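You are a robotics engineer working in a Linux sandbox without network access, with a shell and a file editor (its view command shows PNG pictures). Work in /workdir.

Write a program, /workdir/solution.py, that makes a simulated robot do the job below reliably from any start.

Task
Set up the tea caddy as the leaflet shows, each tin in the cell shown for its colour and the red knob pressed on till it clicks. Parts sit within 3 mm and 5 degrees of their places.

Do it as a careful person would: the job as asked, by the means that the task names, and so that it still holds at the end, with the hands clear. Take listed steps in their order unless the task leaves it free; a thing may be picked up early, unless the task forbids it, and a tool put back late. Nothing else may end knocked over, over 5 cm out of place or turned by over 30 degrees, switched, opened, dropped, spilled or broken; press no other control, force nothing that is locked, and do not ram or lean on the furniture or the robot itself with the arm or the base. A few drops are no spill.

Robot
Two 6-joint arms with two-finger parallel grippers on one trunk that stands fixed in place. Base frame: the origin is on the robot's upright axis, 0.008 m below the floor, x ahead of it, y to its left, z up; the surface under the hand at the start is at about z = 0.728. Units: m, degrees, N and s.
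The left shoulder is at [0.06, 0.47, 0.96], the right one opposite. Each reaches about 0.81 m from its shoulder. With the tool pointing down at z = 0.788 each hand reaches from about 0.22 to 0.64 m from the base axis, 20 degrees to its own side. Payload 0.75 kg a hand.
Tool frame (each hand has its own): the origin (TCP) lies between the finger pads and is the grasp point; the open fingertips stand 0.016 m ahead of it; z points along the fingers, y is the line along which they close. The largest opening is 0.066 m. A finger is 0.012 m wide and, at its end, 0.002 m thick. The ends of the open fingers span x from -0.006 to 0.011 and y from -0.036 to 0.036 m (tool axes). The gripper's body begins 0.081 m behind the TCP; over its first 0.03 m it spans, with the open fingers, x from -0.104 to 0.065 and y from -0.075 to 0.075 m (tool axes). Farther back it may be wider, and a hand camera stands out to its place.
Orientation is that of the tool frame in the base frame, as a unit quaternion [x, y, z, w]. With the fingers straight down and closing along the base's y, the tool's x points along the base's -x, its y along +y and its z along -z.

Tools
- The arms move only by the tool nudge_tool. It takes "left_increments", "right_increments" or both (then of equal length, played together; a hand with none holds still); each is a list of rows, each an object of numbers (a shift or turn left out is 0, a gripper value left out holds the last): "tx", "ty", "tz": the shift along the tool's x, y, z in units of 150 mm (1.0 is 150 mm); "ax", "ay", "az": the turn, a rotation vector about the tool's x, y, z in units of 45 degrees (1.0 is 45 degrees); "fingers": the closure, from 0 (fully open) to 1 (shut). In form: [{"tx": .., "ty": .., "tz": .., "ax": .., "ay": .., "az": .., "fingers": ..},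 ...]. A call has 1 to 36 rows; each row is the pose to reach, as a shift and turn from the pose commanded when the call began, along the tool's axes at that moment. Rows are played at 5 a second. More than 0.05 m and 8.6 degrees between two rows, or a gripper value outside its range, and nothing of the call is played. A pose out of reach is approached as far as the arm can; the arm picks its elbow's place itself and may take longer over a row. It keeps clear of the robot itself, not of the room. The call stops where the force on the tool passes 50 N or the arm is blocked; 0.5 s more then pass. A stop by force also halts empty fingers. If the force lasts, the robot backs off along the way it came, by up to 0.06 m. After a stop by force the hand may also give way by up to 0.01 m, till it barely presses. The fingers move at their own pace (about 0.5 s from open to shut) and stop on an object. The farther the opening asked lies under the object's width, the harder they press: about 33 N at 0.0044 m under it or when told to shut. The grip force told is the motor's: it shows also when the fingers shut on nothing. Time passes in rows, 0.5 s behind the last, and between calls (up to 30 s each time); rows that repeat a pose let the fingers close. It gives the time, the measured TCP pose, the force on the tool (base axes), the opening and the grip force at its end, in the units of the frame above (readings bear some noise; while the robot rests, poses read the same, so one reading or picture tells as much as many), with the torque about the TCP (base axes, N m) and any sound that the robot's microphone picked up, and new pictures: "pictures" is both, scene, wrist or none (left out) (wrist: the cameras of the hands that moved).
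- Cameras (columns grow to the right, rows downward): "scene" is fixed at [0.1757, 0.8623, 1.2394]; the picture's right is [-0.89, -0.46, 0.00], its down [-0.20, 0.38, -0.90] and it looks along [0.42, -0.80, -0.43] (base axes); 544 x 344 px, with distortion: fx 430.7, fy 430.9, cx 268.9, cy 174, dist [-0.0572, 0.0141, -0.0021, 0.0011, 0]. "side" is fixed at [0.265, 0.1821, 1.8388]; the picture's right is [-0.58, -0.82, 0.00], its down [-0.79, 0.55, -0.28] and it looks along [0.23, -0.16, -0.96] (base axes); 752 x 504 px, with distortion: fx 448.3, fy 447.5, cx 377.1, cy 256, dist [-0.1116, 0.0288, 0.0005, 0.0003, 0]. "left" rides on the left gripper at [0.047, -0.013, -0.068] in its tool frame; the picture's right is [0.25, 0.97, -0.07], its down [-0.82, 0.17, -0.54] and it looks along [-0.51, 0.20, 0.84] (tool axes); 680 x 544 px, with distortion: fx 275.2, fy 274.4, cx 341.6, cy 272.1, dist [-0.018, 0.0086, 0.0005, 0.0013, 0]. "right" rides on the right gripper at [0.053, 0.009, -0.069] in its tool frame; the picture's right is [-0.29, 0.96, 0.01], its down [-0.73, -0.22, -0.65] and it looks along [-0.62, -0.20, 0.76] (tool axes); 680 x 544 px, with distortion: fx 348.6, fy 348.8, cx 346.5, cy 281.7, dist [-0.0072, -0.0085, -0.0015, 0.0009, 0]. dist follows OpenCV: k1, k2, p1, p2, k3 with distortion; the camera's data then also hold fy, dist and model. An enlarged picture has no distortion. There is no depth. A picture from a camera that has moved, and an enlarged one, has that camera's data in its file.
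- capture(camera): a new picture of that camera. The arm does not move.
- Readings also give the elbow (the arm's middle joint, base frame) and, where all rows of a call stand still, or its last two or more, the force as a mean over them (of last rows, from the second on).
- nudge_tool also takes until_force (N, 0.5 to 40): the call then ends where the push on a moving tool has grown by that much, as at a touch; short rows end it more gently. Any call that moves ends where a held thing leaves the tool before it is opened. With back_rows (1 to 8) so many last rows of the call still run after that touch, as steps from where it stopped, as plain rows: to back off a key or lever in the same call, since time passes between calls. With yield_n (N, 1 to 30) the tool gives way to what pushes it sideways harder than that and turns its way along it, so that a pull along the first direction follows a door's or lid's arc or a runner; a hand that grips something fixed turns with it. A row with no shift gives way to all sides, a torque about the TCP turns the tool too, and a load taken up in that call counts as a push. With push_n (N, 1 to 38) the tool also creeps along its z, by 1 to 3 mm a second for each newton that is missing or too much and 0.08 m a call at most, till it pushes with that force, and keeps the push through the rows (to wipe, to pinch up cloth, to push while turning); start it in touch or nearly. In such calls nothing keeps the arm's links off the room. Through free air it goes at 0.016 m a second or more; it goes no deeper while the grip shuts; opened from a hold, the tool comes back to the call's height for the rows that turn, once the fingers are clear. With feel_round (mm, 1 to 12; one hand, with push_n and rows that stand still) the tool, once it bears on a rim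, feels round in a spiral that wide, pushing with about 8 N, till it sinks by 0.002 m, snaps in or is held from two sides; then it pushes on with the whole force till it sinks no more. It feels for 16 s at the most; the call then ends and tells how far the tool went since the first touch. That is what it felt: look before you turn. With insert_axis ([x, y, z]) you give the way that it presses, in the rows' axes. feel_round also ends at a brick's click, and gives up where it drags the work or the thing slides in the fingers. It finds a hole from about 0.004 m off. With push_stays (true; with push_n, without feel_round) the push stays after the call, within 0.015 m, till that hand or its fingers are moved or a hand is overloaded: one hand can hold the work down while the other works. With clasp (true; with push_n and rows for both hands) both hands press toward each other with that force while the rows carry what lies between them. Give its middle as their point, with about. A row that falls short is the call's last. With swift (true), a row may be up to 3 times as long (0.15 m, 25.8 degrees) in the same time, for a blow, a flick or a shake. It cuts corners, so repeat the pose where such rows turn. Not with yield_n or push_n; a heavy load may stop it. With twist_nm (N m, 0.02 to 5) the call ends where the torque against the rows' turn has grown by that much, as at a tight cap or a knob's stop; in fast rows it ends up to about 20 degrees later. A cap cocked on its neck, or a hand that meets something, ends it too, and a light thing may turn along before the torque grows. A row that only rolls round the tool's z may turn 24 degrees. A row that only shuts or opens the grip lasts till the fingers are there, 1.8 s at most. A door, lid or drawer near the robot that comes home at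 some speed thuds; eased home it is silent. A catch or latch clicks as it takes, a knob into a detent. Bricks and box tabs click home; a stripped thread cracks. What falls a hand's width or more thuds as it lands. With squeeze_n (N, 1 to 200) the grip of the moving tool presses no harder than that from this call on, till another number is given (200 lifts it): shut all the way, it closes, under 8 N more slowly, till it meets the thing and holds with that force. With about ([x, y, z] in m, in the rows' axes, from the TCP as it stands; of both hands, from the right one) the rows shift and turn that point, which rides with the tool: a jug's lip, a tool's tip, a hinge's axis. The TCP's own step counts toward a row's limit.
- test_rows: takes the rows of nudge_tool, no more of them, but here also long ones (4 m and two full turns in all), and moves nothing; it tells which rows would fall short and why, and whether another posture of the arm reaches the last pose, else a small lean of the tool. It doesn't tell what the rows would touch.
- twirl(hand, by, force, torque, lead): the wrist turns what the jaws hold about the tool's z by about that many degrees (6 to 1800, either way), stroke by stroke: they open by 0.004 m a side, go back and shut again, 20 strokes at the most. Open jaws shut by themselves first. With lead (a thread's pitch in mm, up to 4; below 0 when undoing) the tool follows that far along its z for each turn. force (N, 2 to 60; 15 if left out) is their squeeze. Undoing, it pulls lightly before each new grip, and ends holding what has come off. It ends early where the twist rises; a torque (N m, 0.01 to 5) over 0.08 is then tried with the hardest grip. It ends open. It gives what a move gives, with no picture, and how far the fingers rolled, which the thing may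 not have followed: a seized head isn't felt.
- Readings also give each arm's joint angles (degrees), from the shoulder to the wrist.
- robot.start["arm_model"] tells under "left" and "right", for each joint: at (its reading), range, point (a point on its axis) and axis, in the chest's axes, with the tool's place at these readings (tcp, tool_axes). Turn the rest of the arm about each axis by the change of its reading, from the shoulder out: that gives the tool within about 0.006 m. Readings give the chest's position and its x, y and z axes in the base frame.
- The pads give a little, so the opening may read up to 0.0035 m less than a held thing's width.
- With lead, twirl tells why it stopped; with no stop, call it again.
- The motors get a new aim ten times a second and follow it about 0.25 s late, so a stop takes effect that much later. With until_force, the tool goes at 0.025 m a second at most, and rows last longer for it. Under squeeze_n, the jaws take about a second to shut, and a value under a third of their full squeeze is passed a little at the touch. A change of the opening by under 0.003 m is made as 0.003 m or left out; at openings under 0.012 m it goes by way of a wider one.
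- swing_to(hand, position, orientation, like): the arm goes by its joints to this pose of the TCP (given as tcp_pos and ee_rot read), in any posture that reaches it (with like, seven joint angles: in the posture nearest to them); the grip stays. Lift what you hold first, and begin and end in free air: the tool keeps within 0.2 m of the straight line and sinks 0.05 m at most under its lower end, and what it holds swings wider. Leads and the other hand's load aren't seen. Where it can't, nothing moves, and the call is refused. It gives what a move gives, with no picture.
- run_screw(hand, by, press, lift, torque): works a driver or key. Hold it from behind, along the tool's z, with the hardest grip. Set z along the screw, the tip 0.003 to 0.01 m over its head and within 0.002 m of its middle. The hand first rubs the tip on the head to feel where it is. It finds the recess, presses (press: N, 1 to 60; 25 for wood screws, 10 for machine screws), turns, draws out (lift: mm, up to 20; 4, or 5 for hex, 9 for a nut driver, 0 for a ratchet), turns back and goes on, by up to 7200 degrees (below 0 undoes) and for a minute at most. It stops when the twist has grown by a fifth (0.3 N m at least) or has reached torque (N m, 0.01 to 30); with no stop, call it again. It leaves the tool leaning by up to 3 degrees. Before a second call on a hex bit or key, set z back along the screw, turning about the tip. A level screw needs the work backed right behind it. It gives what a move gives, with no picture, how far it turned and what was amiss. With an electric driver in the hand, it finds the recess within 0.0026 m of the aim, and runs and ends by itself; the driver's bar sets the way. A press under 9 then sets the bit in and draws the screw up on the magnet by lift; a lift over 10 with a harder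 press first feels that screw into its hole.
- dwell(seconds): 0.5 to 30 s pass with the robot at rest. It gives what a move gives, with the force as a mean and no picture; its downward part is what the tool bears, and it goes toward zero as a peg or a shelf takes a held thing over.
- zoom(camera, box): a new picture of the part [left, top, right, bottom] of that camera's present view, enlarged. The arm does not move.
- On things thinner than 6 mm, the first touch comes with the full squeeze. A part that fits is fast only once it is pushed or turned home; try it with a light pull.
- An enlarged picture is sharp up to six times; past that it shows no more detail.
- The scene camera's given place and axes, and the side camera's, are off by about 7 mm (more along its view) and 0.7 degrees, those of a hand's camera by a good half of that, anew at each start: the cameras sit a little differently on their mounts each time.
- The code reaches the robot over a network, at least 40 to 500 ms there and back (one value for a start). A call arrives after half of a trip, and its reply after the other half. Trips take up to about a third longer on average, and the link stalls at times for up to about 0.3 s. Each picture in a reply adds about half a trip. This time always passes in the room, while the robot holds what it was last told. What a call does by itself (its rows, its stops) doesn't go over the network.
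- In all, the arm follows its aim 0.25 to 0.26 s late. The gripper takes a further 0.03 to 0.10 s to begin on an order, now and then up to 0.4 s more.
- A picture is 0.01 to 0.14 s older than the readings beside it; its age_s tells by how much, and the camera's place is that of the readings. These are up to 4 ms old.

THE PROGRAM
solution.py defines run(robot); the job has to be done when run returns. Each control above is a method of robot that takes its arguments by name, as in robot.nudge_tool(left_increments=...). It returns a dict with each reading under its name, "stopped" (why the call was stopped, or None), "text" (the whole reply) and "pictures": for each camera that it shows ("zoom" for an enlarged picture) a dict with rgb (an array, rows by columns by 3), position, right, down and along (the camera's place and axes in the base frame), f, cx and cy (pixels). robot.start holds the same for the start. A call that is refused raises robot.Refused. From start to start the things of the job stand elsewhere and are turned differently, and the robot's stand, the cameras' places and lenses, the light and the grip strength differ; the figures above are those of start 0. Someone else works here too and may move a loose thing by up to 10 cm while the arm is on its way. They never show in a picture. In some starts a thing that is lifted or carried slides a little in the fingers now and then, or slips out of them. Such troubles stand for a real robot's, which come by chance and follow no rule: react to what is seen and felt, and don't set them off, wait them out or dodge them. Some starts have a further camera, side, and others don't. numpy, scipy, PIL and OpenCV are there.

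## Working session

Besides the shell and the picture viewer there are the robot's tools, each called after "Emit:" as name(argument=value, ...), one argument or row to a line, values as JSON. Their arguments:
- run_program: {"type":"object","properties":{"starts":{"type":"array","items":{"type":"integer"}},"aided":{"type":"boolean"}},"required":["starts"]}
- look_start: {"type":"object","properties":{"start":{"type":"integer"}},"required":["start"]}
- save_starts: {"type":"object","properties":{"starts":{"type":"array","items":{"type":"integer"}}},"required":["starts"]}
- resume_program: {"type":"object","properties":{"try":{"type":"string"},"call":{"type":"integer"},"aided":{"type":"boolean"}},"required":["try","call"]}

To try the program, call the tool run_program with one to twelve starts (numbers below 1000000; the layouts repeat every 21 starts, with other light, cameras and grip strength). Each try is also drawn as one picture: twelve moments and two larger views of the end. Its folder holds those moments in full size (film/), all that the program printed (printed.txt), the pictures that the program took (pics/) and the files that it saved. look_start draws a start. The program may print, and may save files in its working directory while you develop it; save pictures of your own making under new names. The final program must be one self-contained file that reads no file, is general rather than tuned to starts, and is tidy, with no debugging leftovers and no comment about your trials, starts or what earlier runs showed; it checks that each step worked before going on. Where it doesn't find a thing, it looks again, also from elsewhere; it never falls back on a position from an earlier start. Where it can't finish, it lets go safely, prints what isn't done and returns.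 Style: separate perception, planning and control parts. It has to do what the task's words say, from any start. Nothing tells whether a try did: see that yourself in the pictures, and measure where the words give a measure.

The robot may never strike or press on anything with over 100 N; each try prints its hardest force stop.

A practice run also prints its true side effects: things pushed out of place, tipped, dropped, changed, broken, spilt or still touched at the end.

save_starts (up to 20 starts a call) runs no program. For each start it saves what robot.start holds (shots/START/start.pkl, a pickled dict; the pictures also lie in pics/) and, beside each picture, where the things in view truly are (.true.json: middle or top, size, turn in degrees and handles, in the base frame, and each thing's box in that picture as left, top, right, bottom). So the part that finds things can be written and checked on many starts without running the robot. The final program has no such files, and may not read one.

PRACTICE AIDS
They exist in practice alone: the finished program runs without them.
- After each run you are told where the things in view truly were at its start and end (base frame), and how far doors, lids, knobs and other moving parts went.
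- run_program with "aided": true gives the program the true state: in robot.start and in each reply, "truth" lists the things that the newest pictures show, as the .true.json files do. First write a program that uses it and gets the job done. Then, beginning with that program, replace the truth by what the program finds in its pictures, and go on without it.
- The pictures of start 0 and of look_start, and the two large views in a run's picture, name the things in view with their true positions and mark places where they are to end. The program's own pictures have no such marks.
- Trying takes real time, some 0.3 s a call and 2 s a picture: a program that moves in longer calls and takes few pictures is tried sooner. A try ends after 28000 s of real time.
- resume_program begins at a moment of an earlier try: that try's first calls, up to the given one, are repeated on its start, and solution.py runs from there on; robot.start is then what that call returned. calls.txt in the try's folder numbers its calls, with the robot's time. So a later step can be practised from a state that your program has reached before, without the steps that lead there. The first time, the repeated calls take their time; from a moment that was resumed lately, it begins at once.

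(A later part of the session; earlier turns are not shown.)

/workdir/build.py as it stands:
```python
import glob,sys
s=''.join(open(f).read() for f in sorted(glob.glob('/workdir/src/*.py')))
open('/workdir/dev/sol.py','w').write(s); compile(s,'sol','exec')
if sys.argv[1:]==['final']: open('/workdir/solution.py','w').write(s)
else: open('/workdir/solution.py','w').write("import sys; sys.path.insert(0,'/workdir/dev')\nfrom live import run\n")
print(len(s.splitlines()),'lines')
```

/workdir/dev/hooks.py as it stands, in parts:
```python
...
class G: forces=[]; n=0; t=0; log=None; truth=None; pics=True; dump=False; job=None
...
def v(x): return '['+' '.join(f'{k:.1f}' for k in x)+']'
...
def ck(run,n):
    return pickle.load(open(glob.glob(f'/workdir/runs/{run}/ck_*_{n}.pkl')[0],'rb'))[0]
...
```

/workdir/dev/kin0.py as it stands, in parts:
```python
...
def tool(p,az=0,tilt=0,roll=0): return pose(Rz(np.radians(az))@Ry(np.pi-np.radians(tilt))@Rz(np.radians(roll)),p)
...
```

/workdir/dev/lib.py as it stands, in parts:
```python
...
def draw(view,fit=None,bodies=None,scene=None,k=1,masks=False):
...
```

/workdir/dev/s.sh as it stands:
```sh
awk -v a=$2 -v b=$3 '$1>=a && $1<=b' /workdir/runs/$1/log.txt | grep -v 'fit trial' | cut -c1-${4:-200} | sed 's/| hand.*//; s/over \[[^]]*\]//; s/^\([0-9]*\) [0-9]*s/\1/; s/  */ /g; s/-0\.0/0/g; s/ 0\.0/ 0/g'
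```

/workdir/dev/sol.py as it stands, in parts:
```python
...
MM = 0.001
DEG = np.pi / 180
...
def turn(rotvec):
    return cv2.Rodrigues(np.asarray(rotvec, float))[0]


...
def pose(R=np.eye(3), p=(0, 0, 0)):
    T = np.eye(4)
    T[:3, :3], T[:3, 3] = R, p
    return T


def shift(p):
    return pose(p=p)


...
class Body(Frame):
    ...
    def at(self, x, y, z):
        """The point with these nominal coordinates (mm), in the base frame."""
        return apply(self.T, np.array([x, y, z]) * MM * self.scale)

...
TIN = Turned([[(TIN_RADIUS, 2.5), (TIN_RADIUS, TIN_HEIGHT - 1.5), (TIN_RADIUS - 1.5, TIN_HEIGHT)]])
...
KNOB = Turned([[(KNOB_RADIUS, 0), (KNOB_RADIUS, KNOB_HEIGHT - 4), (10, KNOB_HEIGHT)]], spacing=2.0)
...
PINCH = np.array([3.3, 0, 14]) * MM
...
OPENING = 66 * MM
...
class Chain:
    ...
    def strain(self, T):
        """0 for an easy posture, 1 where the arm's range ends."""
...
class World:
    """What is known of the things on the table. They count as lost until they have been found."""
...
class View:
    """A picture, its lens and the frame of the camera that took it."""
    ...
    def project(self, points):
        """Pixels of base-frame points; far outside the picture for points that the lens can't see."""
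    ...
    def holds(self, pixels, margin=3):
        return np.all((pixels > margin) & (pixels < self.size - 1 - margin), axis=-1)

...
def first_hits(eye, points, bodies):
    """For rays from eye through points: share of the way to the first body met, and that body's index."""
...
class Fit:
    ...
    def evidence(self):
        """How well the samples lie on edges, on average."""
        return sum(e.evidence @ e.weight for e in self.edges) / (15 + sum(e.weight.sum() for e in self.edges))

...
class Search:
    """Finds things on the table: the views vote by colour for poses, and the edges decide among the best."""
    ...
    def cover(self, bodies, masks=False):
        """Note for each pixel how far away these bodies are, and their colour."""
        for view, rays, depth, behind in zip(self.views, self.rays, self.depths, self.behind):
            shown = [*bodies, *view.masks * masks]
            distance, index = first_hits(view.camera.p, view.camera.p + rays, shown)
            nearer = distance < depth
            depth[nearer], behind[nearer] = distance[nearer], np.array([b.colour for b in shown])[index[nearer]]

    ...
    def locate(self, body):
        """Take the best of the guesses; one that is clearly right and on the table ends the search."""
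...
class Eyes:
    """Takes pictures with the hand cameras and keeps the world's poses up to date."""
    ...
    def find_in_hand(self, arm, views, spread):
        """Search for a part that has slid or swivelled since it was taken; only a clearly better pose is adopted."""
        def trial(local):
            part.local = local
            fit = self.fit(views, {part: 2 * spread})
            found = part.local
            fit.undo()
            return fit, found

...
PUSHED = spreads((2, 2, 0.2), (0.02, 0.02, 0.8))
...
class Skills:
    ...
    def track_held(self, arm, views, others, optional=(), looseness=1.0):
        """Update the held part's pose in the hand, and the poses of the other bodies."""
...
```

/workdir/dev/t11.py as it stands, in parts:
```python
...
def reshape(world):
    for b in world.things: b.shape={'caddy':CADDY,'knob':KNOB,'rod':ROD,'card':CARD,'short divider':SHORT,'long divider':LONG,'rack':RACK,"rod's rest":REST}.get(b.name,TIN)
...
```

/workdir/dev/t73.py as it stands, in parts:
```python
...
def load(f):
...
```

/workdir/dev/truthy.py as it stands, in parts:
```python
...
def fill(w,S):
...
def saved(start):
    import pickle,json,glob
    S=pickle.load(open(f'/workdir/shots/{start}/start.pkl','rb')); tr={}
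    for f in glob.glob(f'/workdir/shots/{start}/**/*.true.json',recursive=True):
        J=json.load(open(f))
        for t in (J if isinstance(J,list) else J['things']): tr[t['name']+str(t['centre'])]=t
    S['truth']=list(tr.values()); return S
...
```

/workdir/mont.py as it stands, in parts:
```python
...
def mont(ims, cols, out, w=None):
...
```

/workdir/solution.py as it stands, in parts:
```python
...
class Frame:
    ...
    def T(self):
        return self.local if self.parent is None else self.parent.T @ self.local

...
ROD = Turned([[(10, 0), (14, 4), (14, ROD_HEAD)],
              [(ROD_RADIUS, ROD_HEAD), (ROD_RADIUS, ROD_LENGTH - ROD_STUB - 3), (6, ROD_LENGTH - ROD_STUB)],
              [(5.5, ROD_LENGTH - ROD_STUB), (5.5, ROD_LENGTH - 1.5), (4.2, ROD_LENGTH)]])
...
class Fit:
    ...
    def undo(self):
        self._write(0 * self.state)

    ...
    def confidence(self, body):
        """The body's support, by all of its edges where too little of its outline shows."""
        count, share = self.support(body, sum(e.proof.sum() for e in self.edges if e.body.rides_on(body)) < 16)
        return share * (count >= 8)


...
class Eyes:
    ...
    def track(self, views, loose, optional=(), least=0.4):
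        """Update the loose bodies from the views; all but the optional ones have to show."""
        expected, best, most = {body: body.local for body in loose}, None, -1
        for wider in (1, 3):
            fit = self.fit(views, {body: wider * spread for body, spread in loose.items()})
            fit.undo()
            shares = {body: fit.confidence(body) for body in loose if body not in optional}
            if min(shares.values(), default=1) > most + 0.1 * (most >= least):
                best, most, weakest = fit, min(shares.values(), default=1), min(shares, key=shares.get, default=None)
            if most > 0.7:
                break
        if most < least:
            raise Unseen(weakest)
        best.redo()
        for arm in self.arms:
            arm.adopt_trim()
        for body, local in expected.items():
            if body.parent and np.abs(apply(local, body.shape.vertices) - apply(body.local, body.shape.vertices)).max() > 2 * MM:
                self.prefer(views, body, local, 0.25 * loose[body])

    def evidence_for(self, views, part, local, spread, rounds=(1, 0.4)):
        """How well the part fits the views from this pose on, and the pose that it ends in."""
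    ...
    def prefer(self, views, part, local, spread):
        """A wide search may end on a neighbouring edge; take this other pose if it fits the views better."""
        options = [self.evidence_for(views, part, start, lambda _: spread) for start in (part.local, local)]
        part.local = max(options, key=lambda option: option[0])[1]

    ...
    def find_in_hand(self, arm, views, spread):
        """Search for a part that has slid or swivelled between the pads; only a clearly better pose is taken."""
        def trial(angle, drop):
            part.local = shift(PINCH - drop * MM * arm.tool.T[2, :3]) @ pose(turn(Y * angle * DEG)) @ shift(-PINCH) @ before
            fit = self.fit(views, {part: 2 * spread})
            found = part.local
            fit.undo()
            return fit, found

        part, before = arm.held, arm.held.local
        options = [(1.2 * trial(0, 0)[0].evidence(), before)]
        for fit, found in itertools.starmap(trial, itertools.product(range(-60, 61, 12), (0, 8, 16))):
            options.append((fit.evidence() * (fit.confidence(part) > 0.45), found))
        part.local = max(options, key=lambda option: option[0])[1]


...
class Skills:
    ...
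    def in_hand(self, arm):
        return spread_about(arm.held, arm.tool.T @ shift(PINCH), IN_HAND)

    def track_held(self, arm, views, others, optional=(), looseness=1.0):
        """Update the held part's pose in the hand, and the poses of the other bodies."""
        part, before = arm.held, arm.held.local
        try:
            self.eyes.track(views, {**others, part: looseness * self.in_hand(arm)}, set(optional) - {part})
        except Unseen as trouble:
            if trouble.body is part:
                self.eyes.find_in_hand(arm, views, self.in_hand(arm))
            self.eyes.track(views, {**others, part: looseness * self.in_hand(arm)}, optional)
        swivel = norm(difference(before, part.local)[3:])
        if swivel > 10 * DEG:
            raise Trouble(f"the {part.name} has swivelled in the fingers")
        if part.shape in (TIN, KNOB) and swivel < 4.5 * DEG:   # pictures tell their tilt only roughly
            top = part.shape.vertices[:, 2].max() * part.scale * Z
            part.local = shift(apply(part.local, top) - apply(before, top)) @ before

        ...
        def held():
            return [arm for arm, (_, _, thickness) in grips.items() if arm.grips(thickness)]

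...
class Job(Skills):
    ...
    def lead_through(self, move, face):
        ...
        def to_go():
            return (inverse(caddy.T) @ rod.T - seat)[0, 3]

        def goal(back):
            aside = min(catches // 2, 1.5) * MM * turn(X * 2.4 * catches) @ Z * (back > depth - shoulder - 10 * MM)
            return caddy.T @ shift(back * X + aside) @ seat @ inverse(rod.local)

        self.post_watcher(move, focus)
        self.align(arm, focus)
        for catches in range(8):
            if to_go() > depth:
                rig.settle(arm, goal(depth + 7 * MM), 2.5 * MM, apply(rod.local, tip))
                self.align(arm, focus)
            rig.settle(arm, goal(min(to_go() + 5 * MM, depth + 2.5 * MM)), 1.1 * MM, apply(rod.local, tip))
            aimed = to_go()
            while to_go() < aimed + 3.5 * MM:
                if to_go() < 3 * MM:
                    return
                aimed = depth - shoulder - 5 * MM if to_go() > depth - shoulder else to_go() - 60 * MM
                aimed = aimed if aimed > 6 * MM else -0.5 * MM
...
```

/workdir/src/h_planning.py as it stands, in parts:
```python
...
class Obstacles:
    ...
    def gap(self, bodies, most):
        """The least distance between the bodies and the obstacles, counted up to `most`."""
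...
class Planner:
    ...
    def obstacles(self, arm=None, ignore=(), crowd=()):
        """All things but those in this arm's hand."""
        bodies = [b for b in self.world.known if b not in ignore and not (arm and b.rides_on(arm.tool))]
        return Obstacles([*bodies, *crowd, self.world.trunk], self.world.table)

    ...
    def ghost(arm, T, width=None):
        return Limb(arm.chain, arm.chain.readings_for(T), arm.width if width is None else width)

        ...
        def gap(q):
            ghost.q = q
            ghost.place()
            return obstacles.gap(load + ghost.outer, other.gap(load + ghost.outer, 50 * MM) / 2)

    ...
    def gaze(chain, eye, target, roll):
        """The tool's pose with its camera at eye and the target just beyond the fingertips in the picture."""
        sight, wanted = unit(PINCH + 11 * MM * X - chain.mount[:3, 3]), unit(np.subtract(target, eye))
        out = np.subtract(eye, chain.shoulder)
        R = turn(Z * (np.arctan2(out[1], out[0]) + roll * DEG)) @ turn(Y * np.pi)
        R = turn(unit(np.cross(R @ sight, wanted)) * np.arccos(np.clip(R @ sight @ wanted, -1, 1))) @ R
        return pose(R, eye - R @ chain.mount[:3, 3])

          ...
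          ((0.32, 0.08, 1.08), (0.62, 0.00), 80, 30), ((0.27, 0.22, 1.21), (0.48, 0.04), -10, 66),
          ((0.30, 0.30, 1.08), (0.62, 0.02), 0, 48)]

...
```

View /workdir/runs/042_start273/fit_0841.jpg

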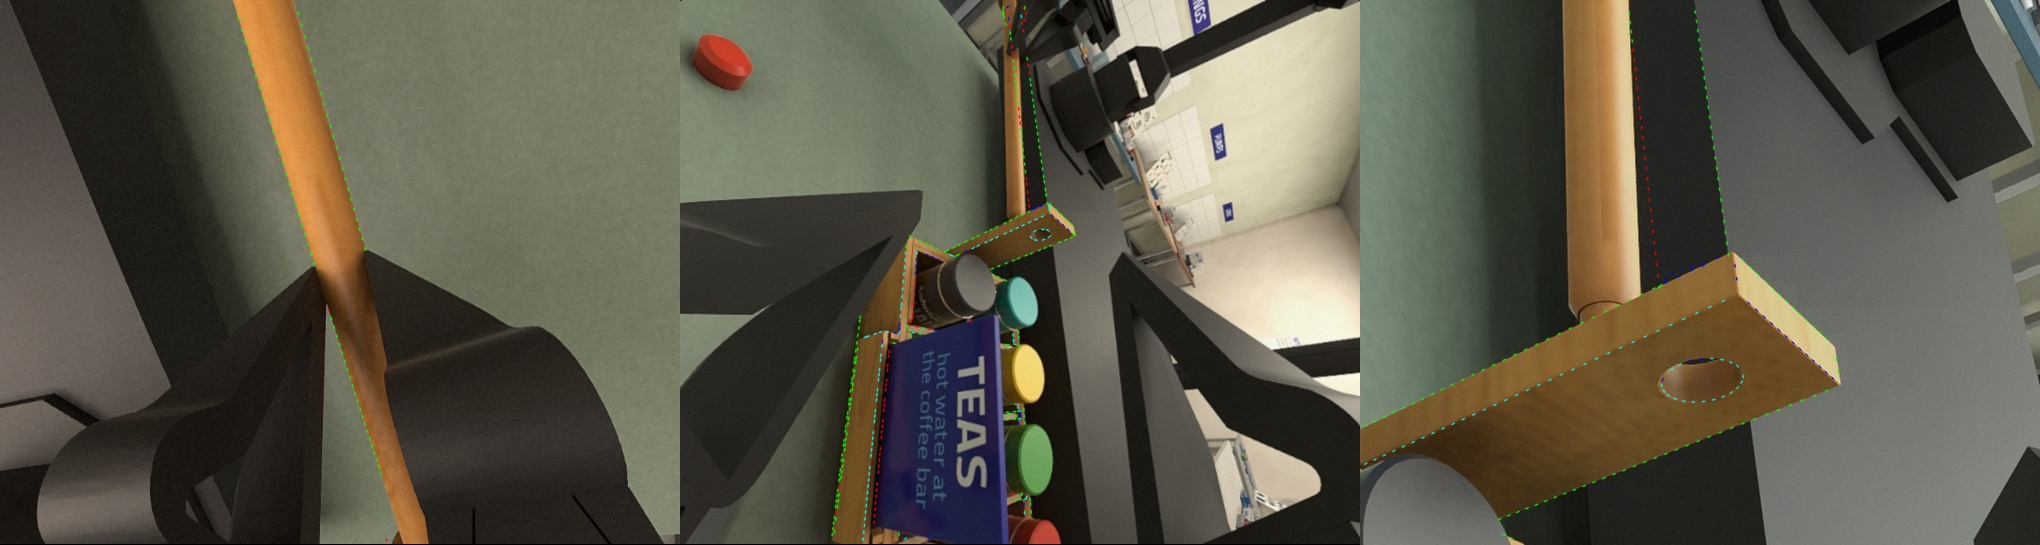

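```bash
cd /workdir && cat > dev/fs2.py <<'E'
import re,glob,numpy as np,collections
D=collections.defaultdict(dict)
for f in glob.glob('runs/0[34][0-9]_*/log.txt'):
    if f<'runs/035':continue
    for l in open(f):
        if 'fit track_held' in l and '| caddy' in l:
            m=re.findall(r'\| ([a-z ]+?) (\d+) ([\d.]+) \[',l)
            n,c,s=m[-1]; n='tin' if 'tin' in n else n; k=(f[5:-8],int(l.split()[0]))
            D[n][k]=max(D[n].get(k,0),float(s))
for n,d in D.items():
    a=np.array(list(d.values())); print(n,len(a),np.percentile(a,[0,1,3,5,10,25,50]).round(2))
    c=collections.Counter(k[0] for k,s in d.items() if s<.65); print('    ',dict(c))
E
python3 dev/fs2.py; cat dev/t77.out
```

```text
short divider 395 [0.49 0.56 0.63 0.67 0.72 0.78 0.83]
     {'039_start249': 1, '038_start213': 1, '039_start244': 1, '039_start238': 1, '041_start261': 2, '039_start234': 1, '035_start160': 2, '041_start269': 4, '041_start267': 1, '035_start154': 1, '035_start158': 1}
long divider 132 [0.4  0.45 0.49 0.55 0.6  0.74 0.81]
     {'042_start289': 1, '042_start283': 1, '039_start247': 1, '035_start151': 1, '041_start271': 1, '035_start155': 1, '042_start276': 1, '035_start149': 1, '035_start150': 1, '039_start234': 1, '035_start165': 1, '035_start160': 1, '041_start269': 1, '042_start281': 1, '035_start158': 1, '041_start266': 1, '039_start237': 1, '035_start163': 1, '039_start235': 1, '039_start233': 1, '042_start274': 1}
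card 151 [0.51 0.64 0.7  0.72 0.74 0.84 0.92]
     {'039_start249': 1, '039_start244': 1}
tin 708 [0.32 0.55 0.6  0.64 0.68 0.74 0.81]
     {'042_start289': 1, '042_start273': 2, '039_start247': 1, '035_start151': 3, '039_start244': 1, '041_start252': 2, '039_start238': 1, '041_start271': 1, '035_start149': 1, '039_start234': 2, '041_start257': 2, '035_start165': 4, '042_start279': 2, '042_start286': 1, '041_start269': 1, '039_start239': 3, '035_start158': 2, '039_start242': 1, '041_start266': 3, '039_start237': 3, '039_start235': 1, '041_start264': 2, '039_start233': 5}
rod 366 [0.47 0.5  0.58 0.65 0.7  0.78 0.8 ]
     {'042_start273': 10, '041_start252': 1, '035_start155': 1, '042_start276': 1, '035_start165': 1, '035_start160': 1, '035_start158': 1, '039_start233': 1}
knob 113 [0.29 0.32 0.42 0.45 0.53 0.63 0.71]
     {'039_start247': 3, '039_start238': 8, '039_start232': 1, '035_start157': 1, '035_start150': 1, '039_start234': 3, '035_start165': 3, '035_start162': 3, '035_start154': 3, '035_start158': 2, '039_start242': 1, '039_start237': 2}
15 [('red tin', 7)] orange 0.004
```

```bash
cd /workdir && cat > /tmp/e4.py <<'E'
from dev.ed import *
cut('j_skills','''        part, before = arm.held, arm.held.local
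        try:
            self.eyes.track(views, {**others''','''        swivel = ''','''        def track(optional):
            return self.eyes.track(views, {**others, part: looseness * self.in_hand(arm)}, optional)

        part, before = arm.held, arm.held.local
        try:
            fit = track(set(optional) - {part})
            doubtful = fit.confidence(part) < 0.65 and (part.shape is ROD or self.planner.variety)
        except Unseen as trouble:
            if trouble.body is not part:
                raise
            doubtful = True
        if doubtful:
            self.eyes.find_in_hand(arm, views, self.in_hand(arm))
            track(optional)
''')
sub('g_tracking','''                self.prefer(views, body, local, 0.25 * loose[body])
''','''                self.prefer(views, body, local, 0.25 * loose[body])
        return best
''')
sub('g_tracking','itertools.product(range(-60, 61, 12), (0, 8, 16))','itertools.product([*range(-60, 61, 12), -8, -4, 4, 8], (0, 8, 16))')
E
PYTHONPATH=. python3 /tmp/e4.py; python3 build.py && cp bak/solution_036.py solution.py; ls runs/042_start273/*.pkl | grep -v ck_; bash dev/s.sh 042_start273 914 1050 190 | grep  'fit\|PRINT\|WATCH' | head -30
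```

```text
2950 lines
runs/042_start273/dump_0920.pkl
runs/042_start273/loc_0091.pkl
runs/042_start273/loc_0247.pkl
runs/042_start273/loc_0424.pkl
runs/042_start273/loc_0502.pkl
runs/042_start273/loc_0736.pkl
runs/042_start273/loc_0792.pkl
runs/042_start273/loc_1158.pkl
runs/042_start273/shots.pkl
runs/042_start273/world.pkl
914 fit track_held | caddy 105 0.62 [0.1 0 0 0 0 0] | rod 67 0.52 [-0.8 0.8 -0.1 0.3 0.3 0.1] 
914 fit track_held | caddy 109 0.61 [0.3 -0.1 -0.1 0 0 0] | rod 70 0.44 [-1.2 0.6 4.4 0.3 0.4 0.1] 
914 PRINT 914 Trouble: the rod doesn't go in. lead_through<thread_rod
916 WATCH left
920 fit track_held | caddy 75 0.40 [-2.6 -2.1 0.1 0 0 -1.4] | rod 69 0.78 [-1.2 -0.4 -0.9 -0.1 0.3 0] 
920 fit track_held | caddy 75 0.41 [-3.1 -2.2 0.3 0 0 -1.4] | rod 71 0.81 [-1.4 -0.5 -0.7 -0.1 0.3 0] 
924 fit track_held | caddy 79 0.42 [-0.3 -0.1 0 0 0 -0.1] | rod 72 0.81 [0.8 0.3 0.4 0.1 -0.2 0] 
924 fit track_held | caddy 77 0.40 [0.5 -0.3 0 0 0 0.1] | rod 68 0.78 [-1.1 -0.3 6.0 -0.1 0.4 0] 
934 fit track_held | caddy 81 0.43 [-0.3 -0.1 0 0 0 0] | rod 69 0.80 [-1.3 1.2 -0.8 0.5 0.6 0.1] 
934 fit track_held | caddy 78 0.41 [-0.1 -0.2 -0.1 0 0 0.1] | rod 67 0.80 [-1.8 1.0 -3.4 0.5 0.7 0.1] 
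946 fit track_held | caddy 77 0.42 [0.1 0 0 0 0 0] | rod 69 0.80 [-1.3 -0.8 0.9 -0.3 0.6 -0.1] 
946 fit track_held | caddy 79 0.41 [-0.2 0 0 0 0 -0.1] | rod 70 0.80 [-1.4 -0.8 1.4 -0.4 0.6 -0.1] 
957 fit track_held | caddy 82 0.43 [-0.4 -0.1 0 0 0 0] | rod 67 0.80 [-2.2 -0.4 -0.9 -0.2 0.9 0] 
957 fit track_held | caddy 80 0.42 [-0.1 -0.2 0 0 0 0.1] | rod 66 0.80 [-2.7 -0.6 -3.5 -0.2 1.0 0] 
968 fit track_held | caddy 79 0.43 [-0.1 0 0 0 0 0] | rod 71 0.80 [0 -0.6 0.1 -0.3 0 0] 
968 fit track_held | caddy 81 0.44 [-0.1 0 0 0 0 -0.1] | rod 70 0.80 [0 -0.6 0.2 -0.3 0 0] 
979 fit track_held | caddy 81 0.45 [0 0.1 0 0 0 0] | rod 71 0.80 [-2.5 -0.2 0 -0.1 1.2 0] 
979 fit track_held | caddy 88 0.47 [0.1 -0.1 0 0 0 0.1] | rod 67 0.80 [-3.1 -0.4 -2.3 -0.2 1.3 0] 
992 fit track_held | caddy 79 0.43 [-0.2 -0.1 0 0 0 0] | rod 69 0.80 [-1.8 -0.2 -0.2 -0.1 0.8 0] 
992 fit track_held | caddy 82 0.45 [-0.2 -0.1 0 0 0 0] | rod 68 0.80 [-1.8 -0.2 -0.2 -0.1 0.8 0] 
1007 fit track_held | caddy 83 0.45 [-0.1 -0.1 0 0 0 0] | rod 69 0.80 [-2.5 -1.3 0 -0.6 1.1 -0.1] 
1007 fit track_held | caddy 82 0.45 [-0.1 -0.1 0 0 0 0] | rod 67 0.80 [-2.5 -1.3 0.1 -0.6 1.1 -0.1] 
1017 fit track_held | caddy 88 0.47 [-0.3 -0.1 0 0 0 0] | rod 66 0.80 [-2.3 0.5 -0.9 0.2 1.0 0.1] 
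1017 fit track_held | caddy 84 0.46 [0 -0.1 0 0 0 0.1] | rod 65 0.80 [-2.8 0.3 -3.6 0.2 1.1 0.1] 
1017 PRINT 1017 Trouble: the rod doesn't go in. lead_through<thread_rod
1021 WATCH left
1025 fit track_held | caddy 113 0.66 [-0.1 0.2 0 0 0 0] | rod 68 0.80 [1.3 0.7 0.3 0.3 -0.5 0] 
1025 fit track_held | caddy 111 0.65 [-0.3 0.3 0.2 0 0 0] | rod 69 0.80 [1.5 0.8 0.7 0.3 -0.6 0] 
1030 fit track_held | caddy 114 0.65 [0.2 0.2 0 0 0 -0.1] | rod 68 0.80 [0.4 0.2 -0.1 0.1 -0.1 0] 
1030 fit track_held | caddy 112 0.64 [0.4 0.2 0.1 0 0 -0.1] | rod 70 0.80 [0.7 0.4 4.9 0.1 -0.2 0] 
```

View /workdir/runs/042_start273/fit_0957.jpg

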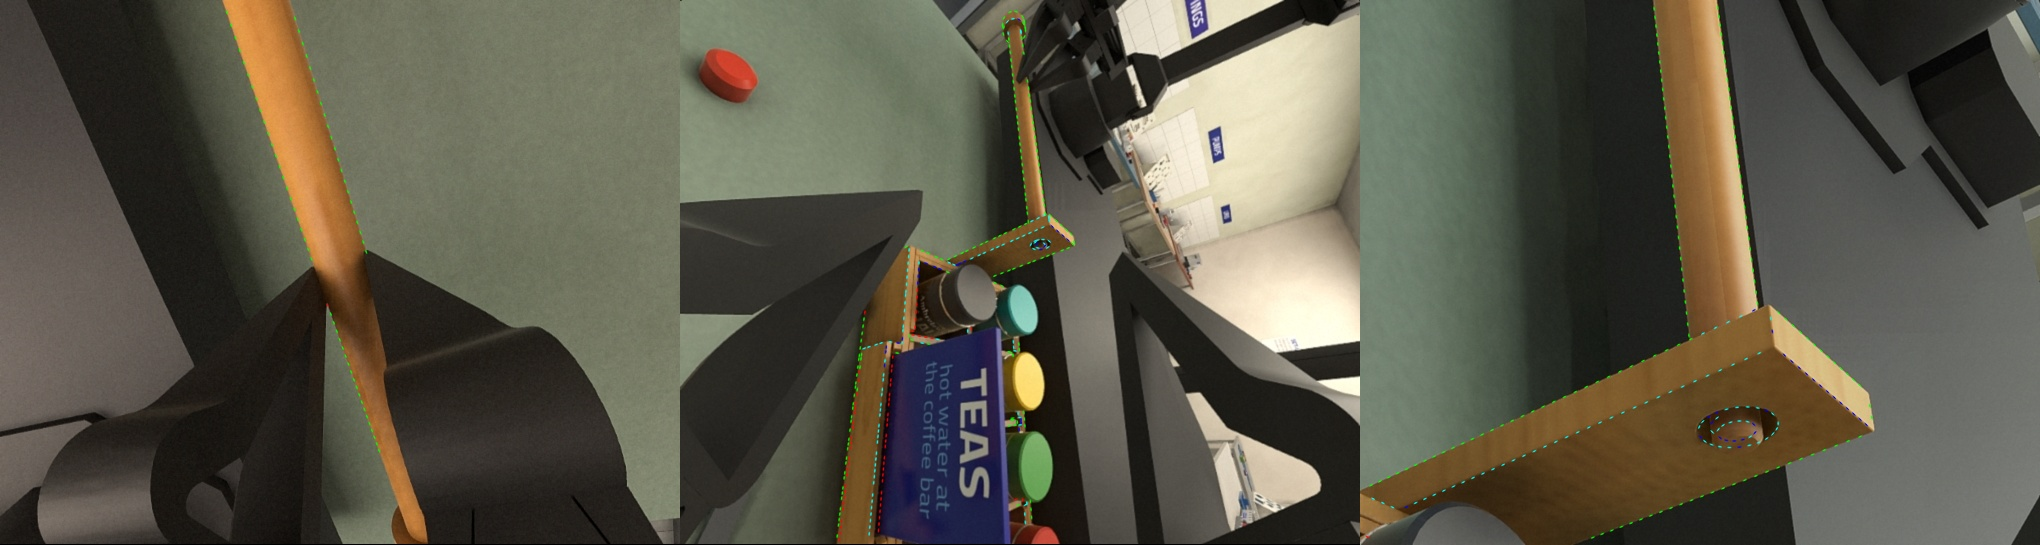

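```bash
cd /workdir/dev && cat > t83.py <<'E'
from hooks import *
for ang in (0,-3,3,-6,6,-10,10,-18,18):
    views,loose,w=pickle.load(open('../runs/042_start273/dump_0920.pkl','rb'))
    job=ck('042_start273',770); job.world=job.eyes.world=job.planner.world=w
    for a,x in zip((job.right,job.left),views): a.camera=x.camera; a.tool=x.camera.parent; a.adopt_trim=lambda:0
    a=job.right; a.held=r=w.rod; tip=r.at(0,0,329)
    r.local=a.taken=shift(PINCH)@pose(turn(Y*ang*DEG))@shift(-PINCH)@r.local
    G.log=open('/dev/null','w'); G.pics=False; t0=time.time()
    try: job.track_held(a,views,{w.caddy:PUSHED}); e=''
    except Trouble as x: e=x
    print(ang,v((r.at(0,0,329)-tip)/MM),e,round(time.time()-t0))
E
python3 t83.py; cat t77.out
```

```text
0 [0.5 0.8 0.4]  1
-3 [0.5 0.8 0.4]  1
3 [0.7 0.9 0.4]  1
-6 [-5.1 -3.6 -24.9]  1
6 [2.4 -0.1 9.8]  1
-10 [-6.7 -3.1 -27.6]  1
10 [1.2 1.4 0.6]  5
-18 [0.8 1.2 0.5] the rod has swivelled in the fingers 6
18 [0.5 1.0 0.3] the rod has swivelled in the fingers 6
15 [('red tin', 7)] orange 0.004
120 [('red tin', 28)] orange 0.002
```

```bash
cd /workdir && cat > /tmp/e5.py <<'E'
from dev.ed import *
sub('j_skills','''            fit = track(set(optional) - {part})
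            doubtful = fit.confidence(part) < 0.65 and (part.shape is ROD or self.planner.variety)
''','''            track(set(optional) - {part})
            doubtful = part not in optional and (part.shape is ROD or self.planner.variety)
''')
sub('g_tracking','''                self.prefer(views, body, local, 0.25 * loose[body])
        return best
''','''                self.prefer(views, body, local, 0.25 * loose[body])
''')
sub('k_job','''            if to_go() > depth:
''','''            if to_go() > depth - shoulder / 2:
''')
E
PYTHONPATH=. python3 /tmp/e5.py; python3 build.py && cp bak/solution_036.py solution.py; cd dev; python3 t83.py; cat t73.py | head -40; cat t78.py
```

```text
2949 lines
0 [0.9 1.4 0.6]  5
-3 [0.8 1.3 0.6]  6
3 [0.9 1.3 0.7]  6
-6 [-3.4 -3.1 -23.5]  6
6 [0.7 1.0 0.4]  6
-10 [-4.6 -3.5 -24.7]  6
10 [1.2 1.4 0.6]  6
-18 [0.8 1.2 0.5] the rod has swivelled in the fingers 5
18 [0.5 1.0 0.3] the rod has swivelled in the fingers 6
# cache calibrations; collect leaflet lid tones
from hooks import *
from multiprocessing import Pool
import os
def load(f):
    shots=pickle.load(open(f,'rb'))[0]; st=int(f.split('start')[-1].split('/')[0]); tw=fill(World(),saved(st%21)); c=f'/workdir/dev/cal/{st}.pkl'
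    chains=list({s.limb.chain.name:s.limb.chain for s in shots}.values()); w=World()
    if not os.path.exists(c):
        for k in chains: k.offsets=k.sag=np.zeros(6)
        calibrate_arms(chains,shots,w); pickle.dump((shots,w.caddy.T,w.caddy.scale),open(c,'wb'))
    shots,T,w.caddy.scale=pickle.load(open(c,'rb')); w.caddy.put(T); w.caddy.lost=False; w.measure()
    A=w.caddy.T@inverse(tw.caddy.T)
    for b in [b for b in tw.things if b.parent is None]: b.put(A@b.T)
    return st,shots,w,tw
F=list({f.split('start')[-1]:f for f in sorted(glob.glob('/workdir/runs/0[2-9]*/shots.pkl')) if int(f[14:17])>=28}.values())
def one(f):
    st,shots,w,tw=load(f); L=[]; _r=sol.resemblance; _l=sol.linear_sum_assignment; last=[None]; C=[]
    def r(t,c):
        if t.shape==(8,3): last[0]=t.copy()
        return _r(t,c)
    def l(m):
        a=_l(m); C.append(((-m)[a].min(),last[0])); return a
    sol.resemblance,sol.linear_sum_assignment=r,l
    for s in shots:
        C.clear(); o=read_leaflet(s.view,w)
        if o: L.append((o,*max(C,key=lambda c:c[0])))
    sol.resemblance,sol.linear_sum_assignment=_r,_l
    return st,L
if __name__=='__main__':
    R=Pool(2).map(one,F); pickle.dump(R,open('leaf.pkl','wb'))
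from hooks import *
_m=Search.merit; M=[]
def mm(s,b,T,sp):
    r=_m(s,b,T,sp); M.append((r,b.T[2,2])); return r
Search.merit=mm
def test(f,reach=.17):
    views,b,w,c=pickle.load(open(f,'rb')); M.clear(); old=b.middle,b.T; b.put(c); spot=np.r_[b.middle[:2],w.table]; w.lose(b); t0=time.time()
    for reach in (.17,.3,.5):
        S=Search(views,w,spot,(reach,reach)); S.cover(w.known); Search.locate.__wrapped__(S,b) if hasattr(Search.locate,'__wrapped__') else S.locate(b)
        if not b.lost: break
    return '%s %s %s z%.1f m%.2f d%.0f %.0fs'%(f.split('start')[1].replace('loc_','')[:-4],b.name[:6],'LOST' if b.lost else v((b.middle-w.table*Z)/MM),b.T[2,2],max(M)[0],norm(b.middle-old[0])/MM,time.time()-t0),b,old,max(M)[0]
if __name__=='__main__':
  for a in sys.argv[2:]:
    st,n=a.split('/'); print(test(f'../runs/{sys.argv[1]}_start{st}/loc_{int(n):04d}.pkl')[0],' '.join('%d'%(100*r) for r,z in M[:24]))
```

```bash
cd /workdir/dev && cat > t84.py <<'E'
from hooks import *
G.log=open('/dev/null','w'); G.pics=False
_f=Eyes.fit; L=[]
def fit(s,views,loose,*a):
    f=_f(s,views,loose,*a); L.append((round(f.evidence(),2),round(f.confidence(r),2),len(loose),v((r.at(0,0,329)-tip)/MM),[(len(e),round(e.evidence.mean(),2)) for e in f.edges if e.body is r])); 
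    if len(L)==1: mont([draw(x,f) for x in views],3,'../v/a.png')
    return f
Eyes.fit=fit
for ang in (-6,):
    views,loose,w=pickle.load(open('../runs/042_start273/dump_0920.pkl','rb'))
    job=ck('042_start273',770); job.world=job.eyes.world=job.planner.world=w
    for a,x in zip((job.right,job.left),views): a.camera=x.camera; a.tool=x.camera.parent; a.adopt_trim=lambda:0
    a=job.right; a.held=r=w.rod; tip=r.at(0,0,329)
    r.local=a.taken=shift(PINCH)@pose(turn(Y*ang*DEG))@shift(-PINCH)@r.local
    job.track_held(a,views,{w.caddy:PUSHED})
    for l in L[:3]+sorted(L[3:])[-4:]: print(l)
E
python3 t84.py | sed 's/np.float[0-9]*//g'
```

```text
((1.02), 0.69, 2, '[-4.9 -3.6 -24.6]', [(72, (1.59)), (68, (0.47)), (94, (0.22))])
((1.31), 0.8, 2, '[0.5 1.0 0.2]', [(68, (1.93)), (72, (1.55)), (92, (1.32))])
((1.49), 0.8, 1, '[1.0 1.9 0.3]', [(67, (1.97)), (73, (1.58)), (93, (1.33))])
((1.5), 0.8, 1, '[1.4 2.4 0.3]', [(66, (1.95)), (73, (1.57)), (93, (1.37))])
((1.5), 0.8, 1, '[1.4 2.4 0.3]', [(66, (1.95)), (74, (1.57)), (93, (1.37))])
((1.5), 0.81, 1, '[1.4 2.1 0.3]', [(66, (1.95)), (74, (1.58)), (93, (1.37))])
((1.51), 0.81, 1, '[1.5 2.3 0.5]', [(67, (1.97)), (75, (1.57)), (93, (1.38))])
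```

View /workdir/v/a.png

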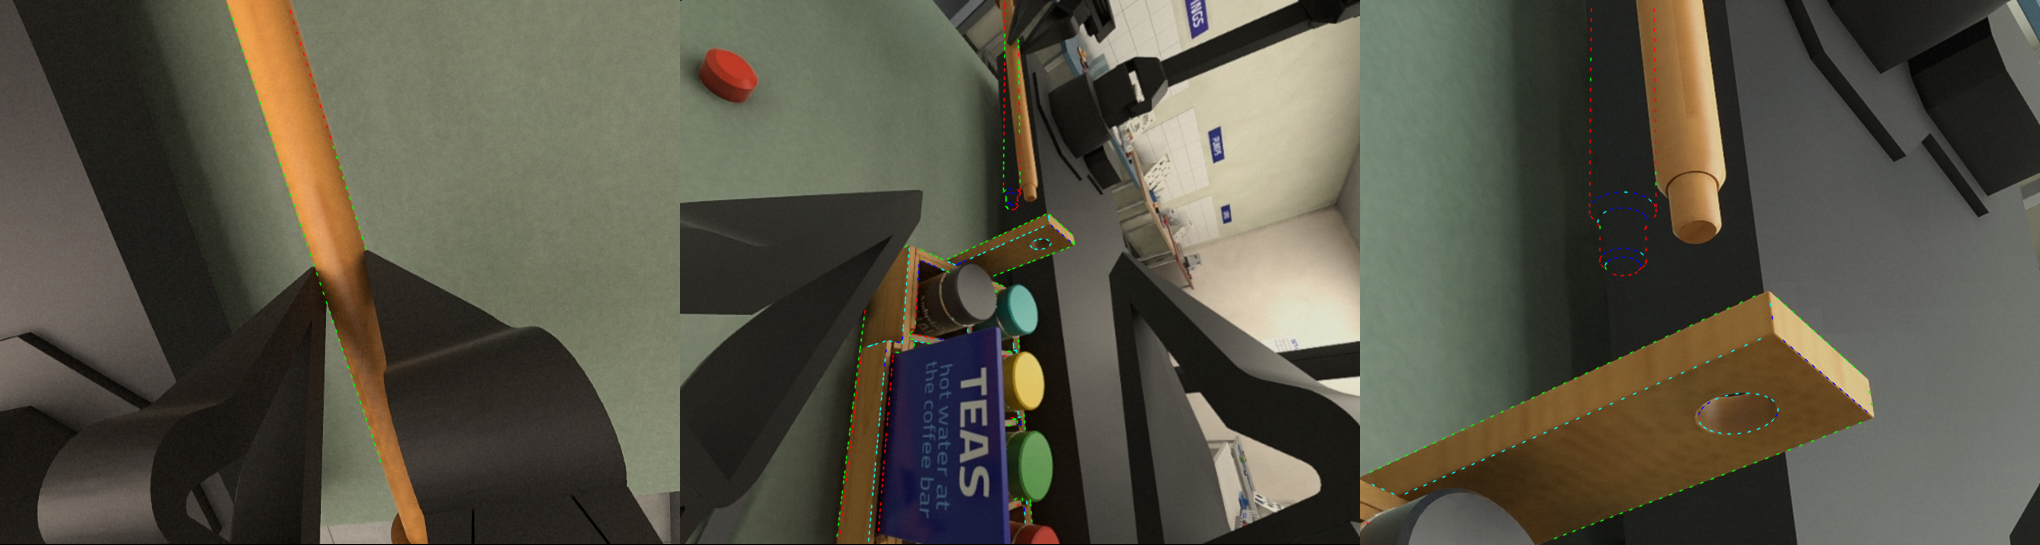

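```bash
cd /workdir && cat > /tmp/e6.py <<'E'
from dev.ed import *
cut('g_tracking','''        def trial(local):''',None,'''        def trial(local, wider):
            part.local = local
            fit = self.fit(views, {part: wider * spread})
            found = part.local
            fit.undo()
            return fit, found

        part, before = arm.held, arm.held.local
        slips = [shift(PINCH - drop * MM * arm.tool.T[2, :3]) @ pose(turn(Y * angle * DEG)) @ shift(-PINCH) @ arm.taken
                 for angle in (*range(-60, 61, 12), -8, -4, 4, 8) for drop in (0, 8, 16)]
        options = [(1.2 * trial(before, 1)[0].evidence(), before)]
        for fit, found in (trial(local, 2) for local in (before, *slips)):
            options.append((fit.evidence() * (fit.confidence(part) > 0.45), found))
        part.local = max(options, key=lambda option: option[0])[1]
''')
cut('g_tracking','''            shares = {body: fit.confidence''','''            if most > 0.7:''','''            shares = {body: fit.confidence(body) for body in loose if body not in optional}
            share = min(shares.values(), default=1)
            if share > most + 0.1 * (most >= least) or share >= least and fit.evidence() > 1.15 * best.evidence():
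                best, most, weakest = fit, share, min(shares, key=shares.get, default=None)
''')
E
PYTHONPATH=. python3 /tmp/e6.py; python3 build.py && cp bak/solution_036.py solution.py; cd dev; python3 t83.py; cat t77.out
```

```text
2950 lines
0 [0.9 1.4 0.6]  5
-3 [0.8 1.3 0.6]  6
3 [0.9 1.3 0.7]  6
-6 [0.8 1.6 0.6]  6
6 [0.7 1.0 0.4]  6
-10 [1.1 1.8 0.7] the rod has swivelled in the fingers 6
10 [1.2 1.4 0.6]  6
-18 [0.8 1.2 0.5] the rod has swivelled in the fingers 6
18 [0.5 1.0 0.3] the rod has swivelled in the fingers 6
15 [('red tin', 7)] orange 0.004
120 [('red tin', 28)] orange 0.002
```

```bash
cd /workdir/dev && cat > t85.py <<'E'
from t73 import *
_m=Search.merit; M=[]
def mm(s,b,T,sp):
    r=_m(s,b,T,sp); M.append((b.name,r,b.middle,b.T[2,2])); return r
Search.merit=mm
I=[]
for a in sys.argv[2:]:
    M.clear(); f=[f for f in F if f'start{a}/' in f][0]; st,shots,w,tw=load(f); V=[s.view for s in shots]
    S=Search(V,w)
    for b in w.things:
        if b.name==sys.argv[1]: break
    b=[b for b in w.things if b.name==sys.argv[1]][0]; t=[b for b in tw.things if b.name==sys.argv[1]][0]
    S.cover(w.known); S.locate(b); print(a,'true',v(t.middle/MM),'knob',v(tw.knob.middle/MM))
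    for n,r,p,z in M: print('  %.2f'%r,v((p-t.middle)/MM),'%.1f'%z) if r else 0
    for x in V:
        p=x.project(t.middle)
        if x.holds(p,40): I.append(cv2.resize(draw(x,bodies=[b],scene=w.known)[int(p[1])-40:int(p[1])+40,int(p[0])-40:int(p[0])+40],(200,200)))
mont(I,8,'../v/a.png')
E
python3 t85.py 'red tin' 15 120
```

```text
15 true [263.3 -371.4 758.6] knob [351.3 -236.0 724.1]
  0.70 [6.5 1.9 0.1] -1.0
  0.59 [250.2 106.5 0.4] 1.0
  0.61 [250.1 106.6 -0.8] -1.0
120 true [263.9 -371.1 760.2] knob [351.6 -235.5 725.7]
  0.74 [0.9 28.3 -0.5] -1.0
```

View /workdir/v/a.png

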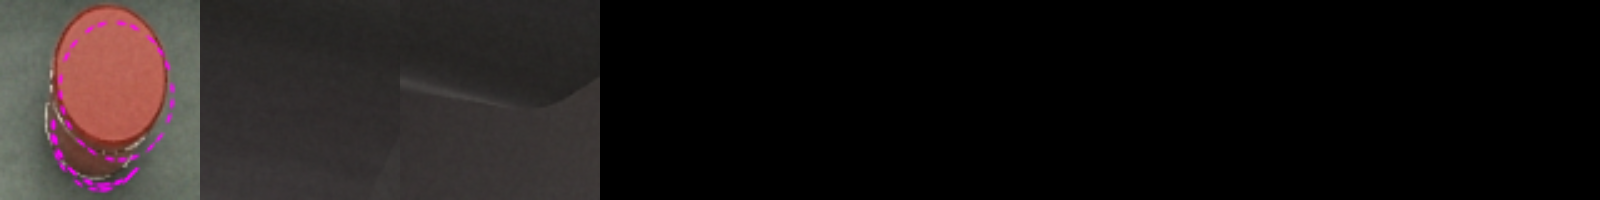

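```bash
cd /workdir/dev && cat > t86.py <<'E'
from hooks import *
xs,ys=np.arange(.2,.8,.05),np.arange(-.65,.66,.05)
def cov(V,z):
    P=np.array([(x,y,z) for x in xs for y in ys])
    return sum(x.holds(x.project(P),15)&(first_hits(x.camera.p,P,x.masks+[World().trunk])[0]>1) for x in V).reshape(len(xs),-1)
if __name__=='__main__':
  for r in sys.argv[1:]:
    shots=pickle.load(open(glob.glob(f'../runs/*_start{r}/shots.pkl')[-1],'rb'))[0]
    print(r); [print('%.2f'%x,''.join('%x'%k for k in row)) for x,row in zip(xs,cov([s.view for s in shots],.79))]
  P=np.array([b.middle for k in range(20) for b in fill(World(),saved(k)).things if b.shape in(TIN,KNOB)]); print(P.min(0)*1e3,P.max(0)*1e3); print((P[P[:,0]<.32]*1e3).round())
E
python3 t86.py 267; grep -n "SURVEY" ../src/*.py | head; sed -n 1,100p ../src/g_calibration.py
```

```text
267
0.20 000000011133332211000000000
0.25 111111221124334310000000000
0.30 222233332335876532210000000
0.35 233333434368877733333321110
0.40 2223445678998a8887644333222
0.45 1234556899bbbbaaa9764443322
0.50 444445899bbbcccaaa996433333
0.55 4434578abcabaaabaa987654233
0.60 4434677899aabaaaa9877565333
0.65 34456788abaabbbaaba87554333
0.70 44556789ba99bab99a996555433
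0.75 4455589aaa89aaaa8aa87655433
0.80 4455699aa888bab989997665543
[ 270.  -521.   721.9] [753.   22.  775.7]
[[ 299. -291.  771.]
 [ 270. -369.  760.]
 [ 306. -220.  739.]
 [ 306.  -24.  725.]
 [ 296. -300.  763.]]
../src/h_planning.py:204:SURVEY = [((0.36, 0.42, 1.20), (0.50, 0.38), 0, 66), ((0.48, 0.34, 1.20), (0.62, 0.28), 70, 66),
../src/k_job.py:20:        world, again = self.world, len(self.shots) // (2 * len(SURVEY))
../src/k_job.py:27:            for eye, target, roll, width in SURVEY:
../src/k_job.py:31:        shots = self.shots[-4 * len(SURVEY):]


def spreads(shifts, turns):
    """Spreads for a fit, from mm and degrees."""
    return np.r_[np.ones(3) * shifts * MM, np.ones(3) * turns * DEG]


class Shot:
    """A hand camera's picture, with both arms as they stood."""

    def __init__(self, picture, arm, other):
        self.picture = picture
        self.limb, self.other = (Limb(a.chain, a.q, a.width) for a in (arm, other))
        self.view = View(picture, self.limb.camera, self.limb.fingers + self.other.bodies)

    def refresh(self):
        self.limb.place()
        self.other.place()


def calibrate_mount(chain, shots):
    """Find the camera's place on the hand from the outlines of the fingers."""
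    camera, sights = Frame(chain.mount), []
    for shot in shots:
        fingers = [Body(f.name, f.shape, f.colour, f.local) for f in shot.limb.fingers]
        view = View(shot.picture, camera, fingers)
        sights += [(view, finger) for finger in fingers]
    fit = Fit(sights, [], {camera: spreads((3, 3, 6), 0.25)}, rounds=(1.3, 0.8, 0.4, 0.2, 0.1))
    if fit.support()[1] < 0.4:
        raise Trouble(f"the {chain.name} camera doesn't show its fingers clearly")
    chain.mount = camera.local


class Calibration:
    """Joint errors, the parts' scale and the caddy's pose, from the cameras' poses relative to the caddy."""

    ARM_SPREADS = np.array([0.7, 0.5, 0.6, 2.5, 2.5, 3.5, 0, 0.6, 1.2, 4, 4, 0, 0.25, 0.25, 0.25]) * DEG

    def __init__(self, chains, caddy):
        self.chains, self.mounts = chains, [chain.mount for chain in chains]
        self.caddy, self.guess = caddy, caddy.T.copy()
        self.sightings, self.state = {}, np.zeros(35)

    def add(self, shot, aside=None):
        """Locate a shot's camera by the caddy's edges. aside: how far (px) the caddy appears from a rough guess."""
        camera, limb, caddy = shot.view.camera, shot.limb, self.caddy
        spread = np.diag(spreads(6, 1.5))
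        if aside is not None:
            middle = caddy.at(0, 0, RIM / 2)
            pixel = np.clip(shot.view.project(middle), 0, shot.view.size)
            camera.put(pose(turn(np.cross(*shot.view.rays([pixel + aside, pixel]))) @ camera.T[:3, :3], camera.p), limb.tool)
            spread = spread_about(camera, pose(camera.T[:3, :3], middle), spreads((7, 7, 20), 3))
        fit = Fit([(shot.view, caddy)], [caddy], {camera: spread}, rounds=(1, 0.8, 0.6, 0.3, 0.12, 0.03))
        seen = inverse(caddy.T) @ camera.T
        seen[:3, 3] /= caddy.scale
        shot.refresh()
        count, share = fit.support()
        if count > 50 and share > 0.5:
            covariance = spread @ fit.covariance @ spread.T + np.diag(spreads(0.3, 0.06) ** 2)
            whiten = np.linalg.cholesky(np.linalg.inv(covariance)).T
            self.sightings[shot] = (limb.chain, limb.q, limb.chain.levers(limb.q), seen, whiten)

    def _adopt(self, x):
        for chain, mount, values in zip(self.chains, self.mounts, x[:30].reshape(2, 15) * self.ARM_SPREADS):
            chain.offsets, chain.sag = values[:6], values[6:12]
            chain.mount = shift(PINCH) @ pose(turn(values[12:])) @ shift(-PINCH) @ mount
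        self.caddy.scale = 1 + 0.06 * x[30]
        self.caddy.put(self.guess @ twist(np.r_[0.05 * x[31:34], 0, 0, 0.2 * x[34]]))

    def _misfits(self, x):
        self._adopt(x)
        gaps = [whiten @ difference(self.caddy.T @ pose(seen[:3, :3], self.caddy.scale * seen[:3, 3]),
                                    chain.forward(q + chain.offsets + chain.sag * levers) @ chain.mount)
                for chain, q, levers, seen, whiten in self.sightings.values()]
        return np.concatenate([x] + [gap / (1 + gap @ gap / 30) ** 0.25 for gap in gaps])

    def solve(self):
        self.state = least_squares(self._misfits, self.state, ftol=1e-3, max_nfev=20).x
        self._adopt(self.state)


def calibrate_arms(chains, shots, world):
    """Find the caddy, and by it the errors of both arms."""
    for shot in shots:
        shot.refresh()
    asides = find_caddy(Search([shot.view for shot in shots], world), world.caddy)
    calibration = Calibration(chains, world.caddy)
    for rough in (True, False, False):
        for shot, aside in zip(shots, asides):
            calibration.add(shot, aside if rough else None)
        calibration.solve()
        for shot in shots:
            shot.refresh()
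    if any(sum(shot.limb.chain is chain for shot in calibration.sightings) < 3 for chain in chains):
        raise Trouble("the caddy isn't seen clearly")
    world.caddy.lost = False
    world.measure()
```

```bash
cd /workdir/dev && cat > t87.py <<'E'
from t86 import *
r='041_start267'; job=ck(r,35); shots=pickle.load(open(f'../runs/{r}/shots.pkl','rb'))[0]; C=cov([s.view for s in shots],.79)
def view(arm,eye,tg,roll):
    m=np.array([1,arm.chain.side,1]); T=job.planner.gaze(arm.chain,m*eye,m*(*tg,.725),roll*arm.chain.side); g=job.planner.ghost(arm,T,OPENING)
    return View([s for s in shots if s.limb.chain.name==arm.name][0].picture,g.camera,g.fingers),arm.chain.strain(T),job.planner.obstacles().gap(g.outer,.1)
R=[]; W=(xs[:,None]<.42)&(abs(ys)<.58)
for ex,ey,ez,tx,ty,roll in itertools.product((.28,.34),(.25,.33,.42),(1.12,1.2),(.17,.22,.28),(.2,.35,.5),(-70,-35,0,35,70)):
    L=[view(a,(ex,ey,ez),(tx,ty),roll) for a in job.arms]
    if max(l[1] for l in L)<.3 and min(l[2] for l in L)>.06:
        c=C+cov([l[0] for l in L],.79); R.append(((np.maximum(3-c,0)**2*W).sum(),(ex,ey,ez,tx,ty,roll),c))
R.sort(key=lambda r:r[0]); print((np.maximum(3-C,0)**2*W).sum()); [print(r[:2]) for r in R[:8]]
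[print('%.2f'%x,''.join('%x'%k for k in row)) for x,row in zip(xs[:5],R[0][2])]
E
time python3 t87.py; cat t77.out
```

```text
298
(np.int64(56), (0.28, 0.42, 1.12, 0.17, 0.2, -35))
(np.int64(66), (0.28, 0.42, 1.12, 0.17, 0.2, -70))
(np.int64(66), (0.28, 0.42, 1.2, 0.28, 0.2, -70))
(np.int64(69), (0.28, 0.42, 1.12, 0.22, 0.2, -70))
(np.int64(69), (0.34, 0.42, 1.12, 0.22, 0.2, -70))
(np.int64(75), (0.28, 0.42, 1.12, 0.28, 0.2, -70))
(np.int64(75), (0.34, 0.42, 1.12, 0.28, 0.2, -70))
(np.int64(80), (0.28, 0.42, 1.12, 0.22, 0.2, 35))
0.20 111122233355554433222221111
0.25 222333443346556532222221111
0.30 333455544557a98754422211111
0.35 34445564658aa99955545532221
0.40 333466778abbacaaa9755444333
15 [('red tin', 7)] orange 0.004
120 [('red tin', 28)] orange 0.002
162 [('red tin', 273)] orange 0.002
real	0m3.518s
user	0m2.484s
sys	0m0.059s
```

```bash
cd /workdir && cat > /tmp/e7.py <<'E'
from dev.ed import *
sub('h_planning','''          ((0.30, 0.30, 1.08), (0.62, 0.02), 0, 48)]''','''          ((0.30, 0.30, 1.08), (0.62, 0.02), 0, 48), ((0.28, 0.42, 1.20), (0.28, 0.20), -70, 66),
          ((0.28, 0.42, 1.12), (0.17, 0.20), -35, 66)]''')
E
PYTHONPATH=. python3 /tmp/e7.py; for i in $(seq 56); do grep -q END dev/t77.out && break; sleep 10; done; cat dev/t77.out
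```

```text
15 [('red tin', 7)] orange 0.004
120 [('red tin', 28)] orange 0.002
162 [('red tin', 273)] orange 0.002
267 [('red tin', 272)] orange 0.002
END
```

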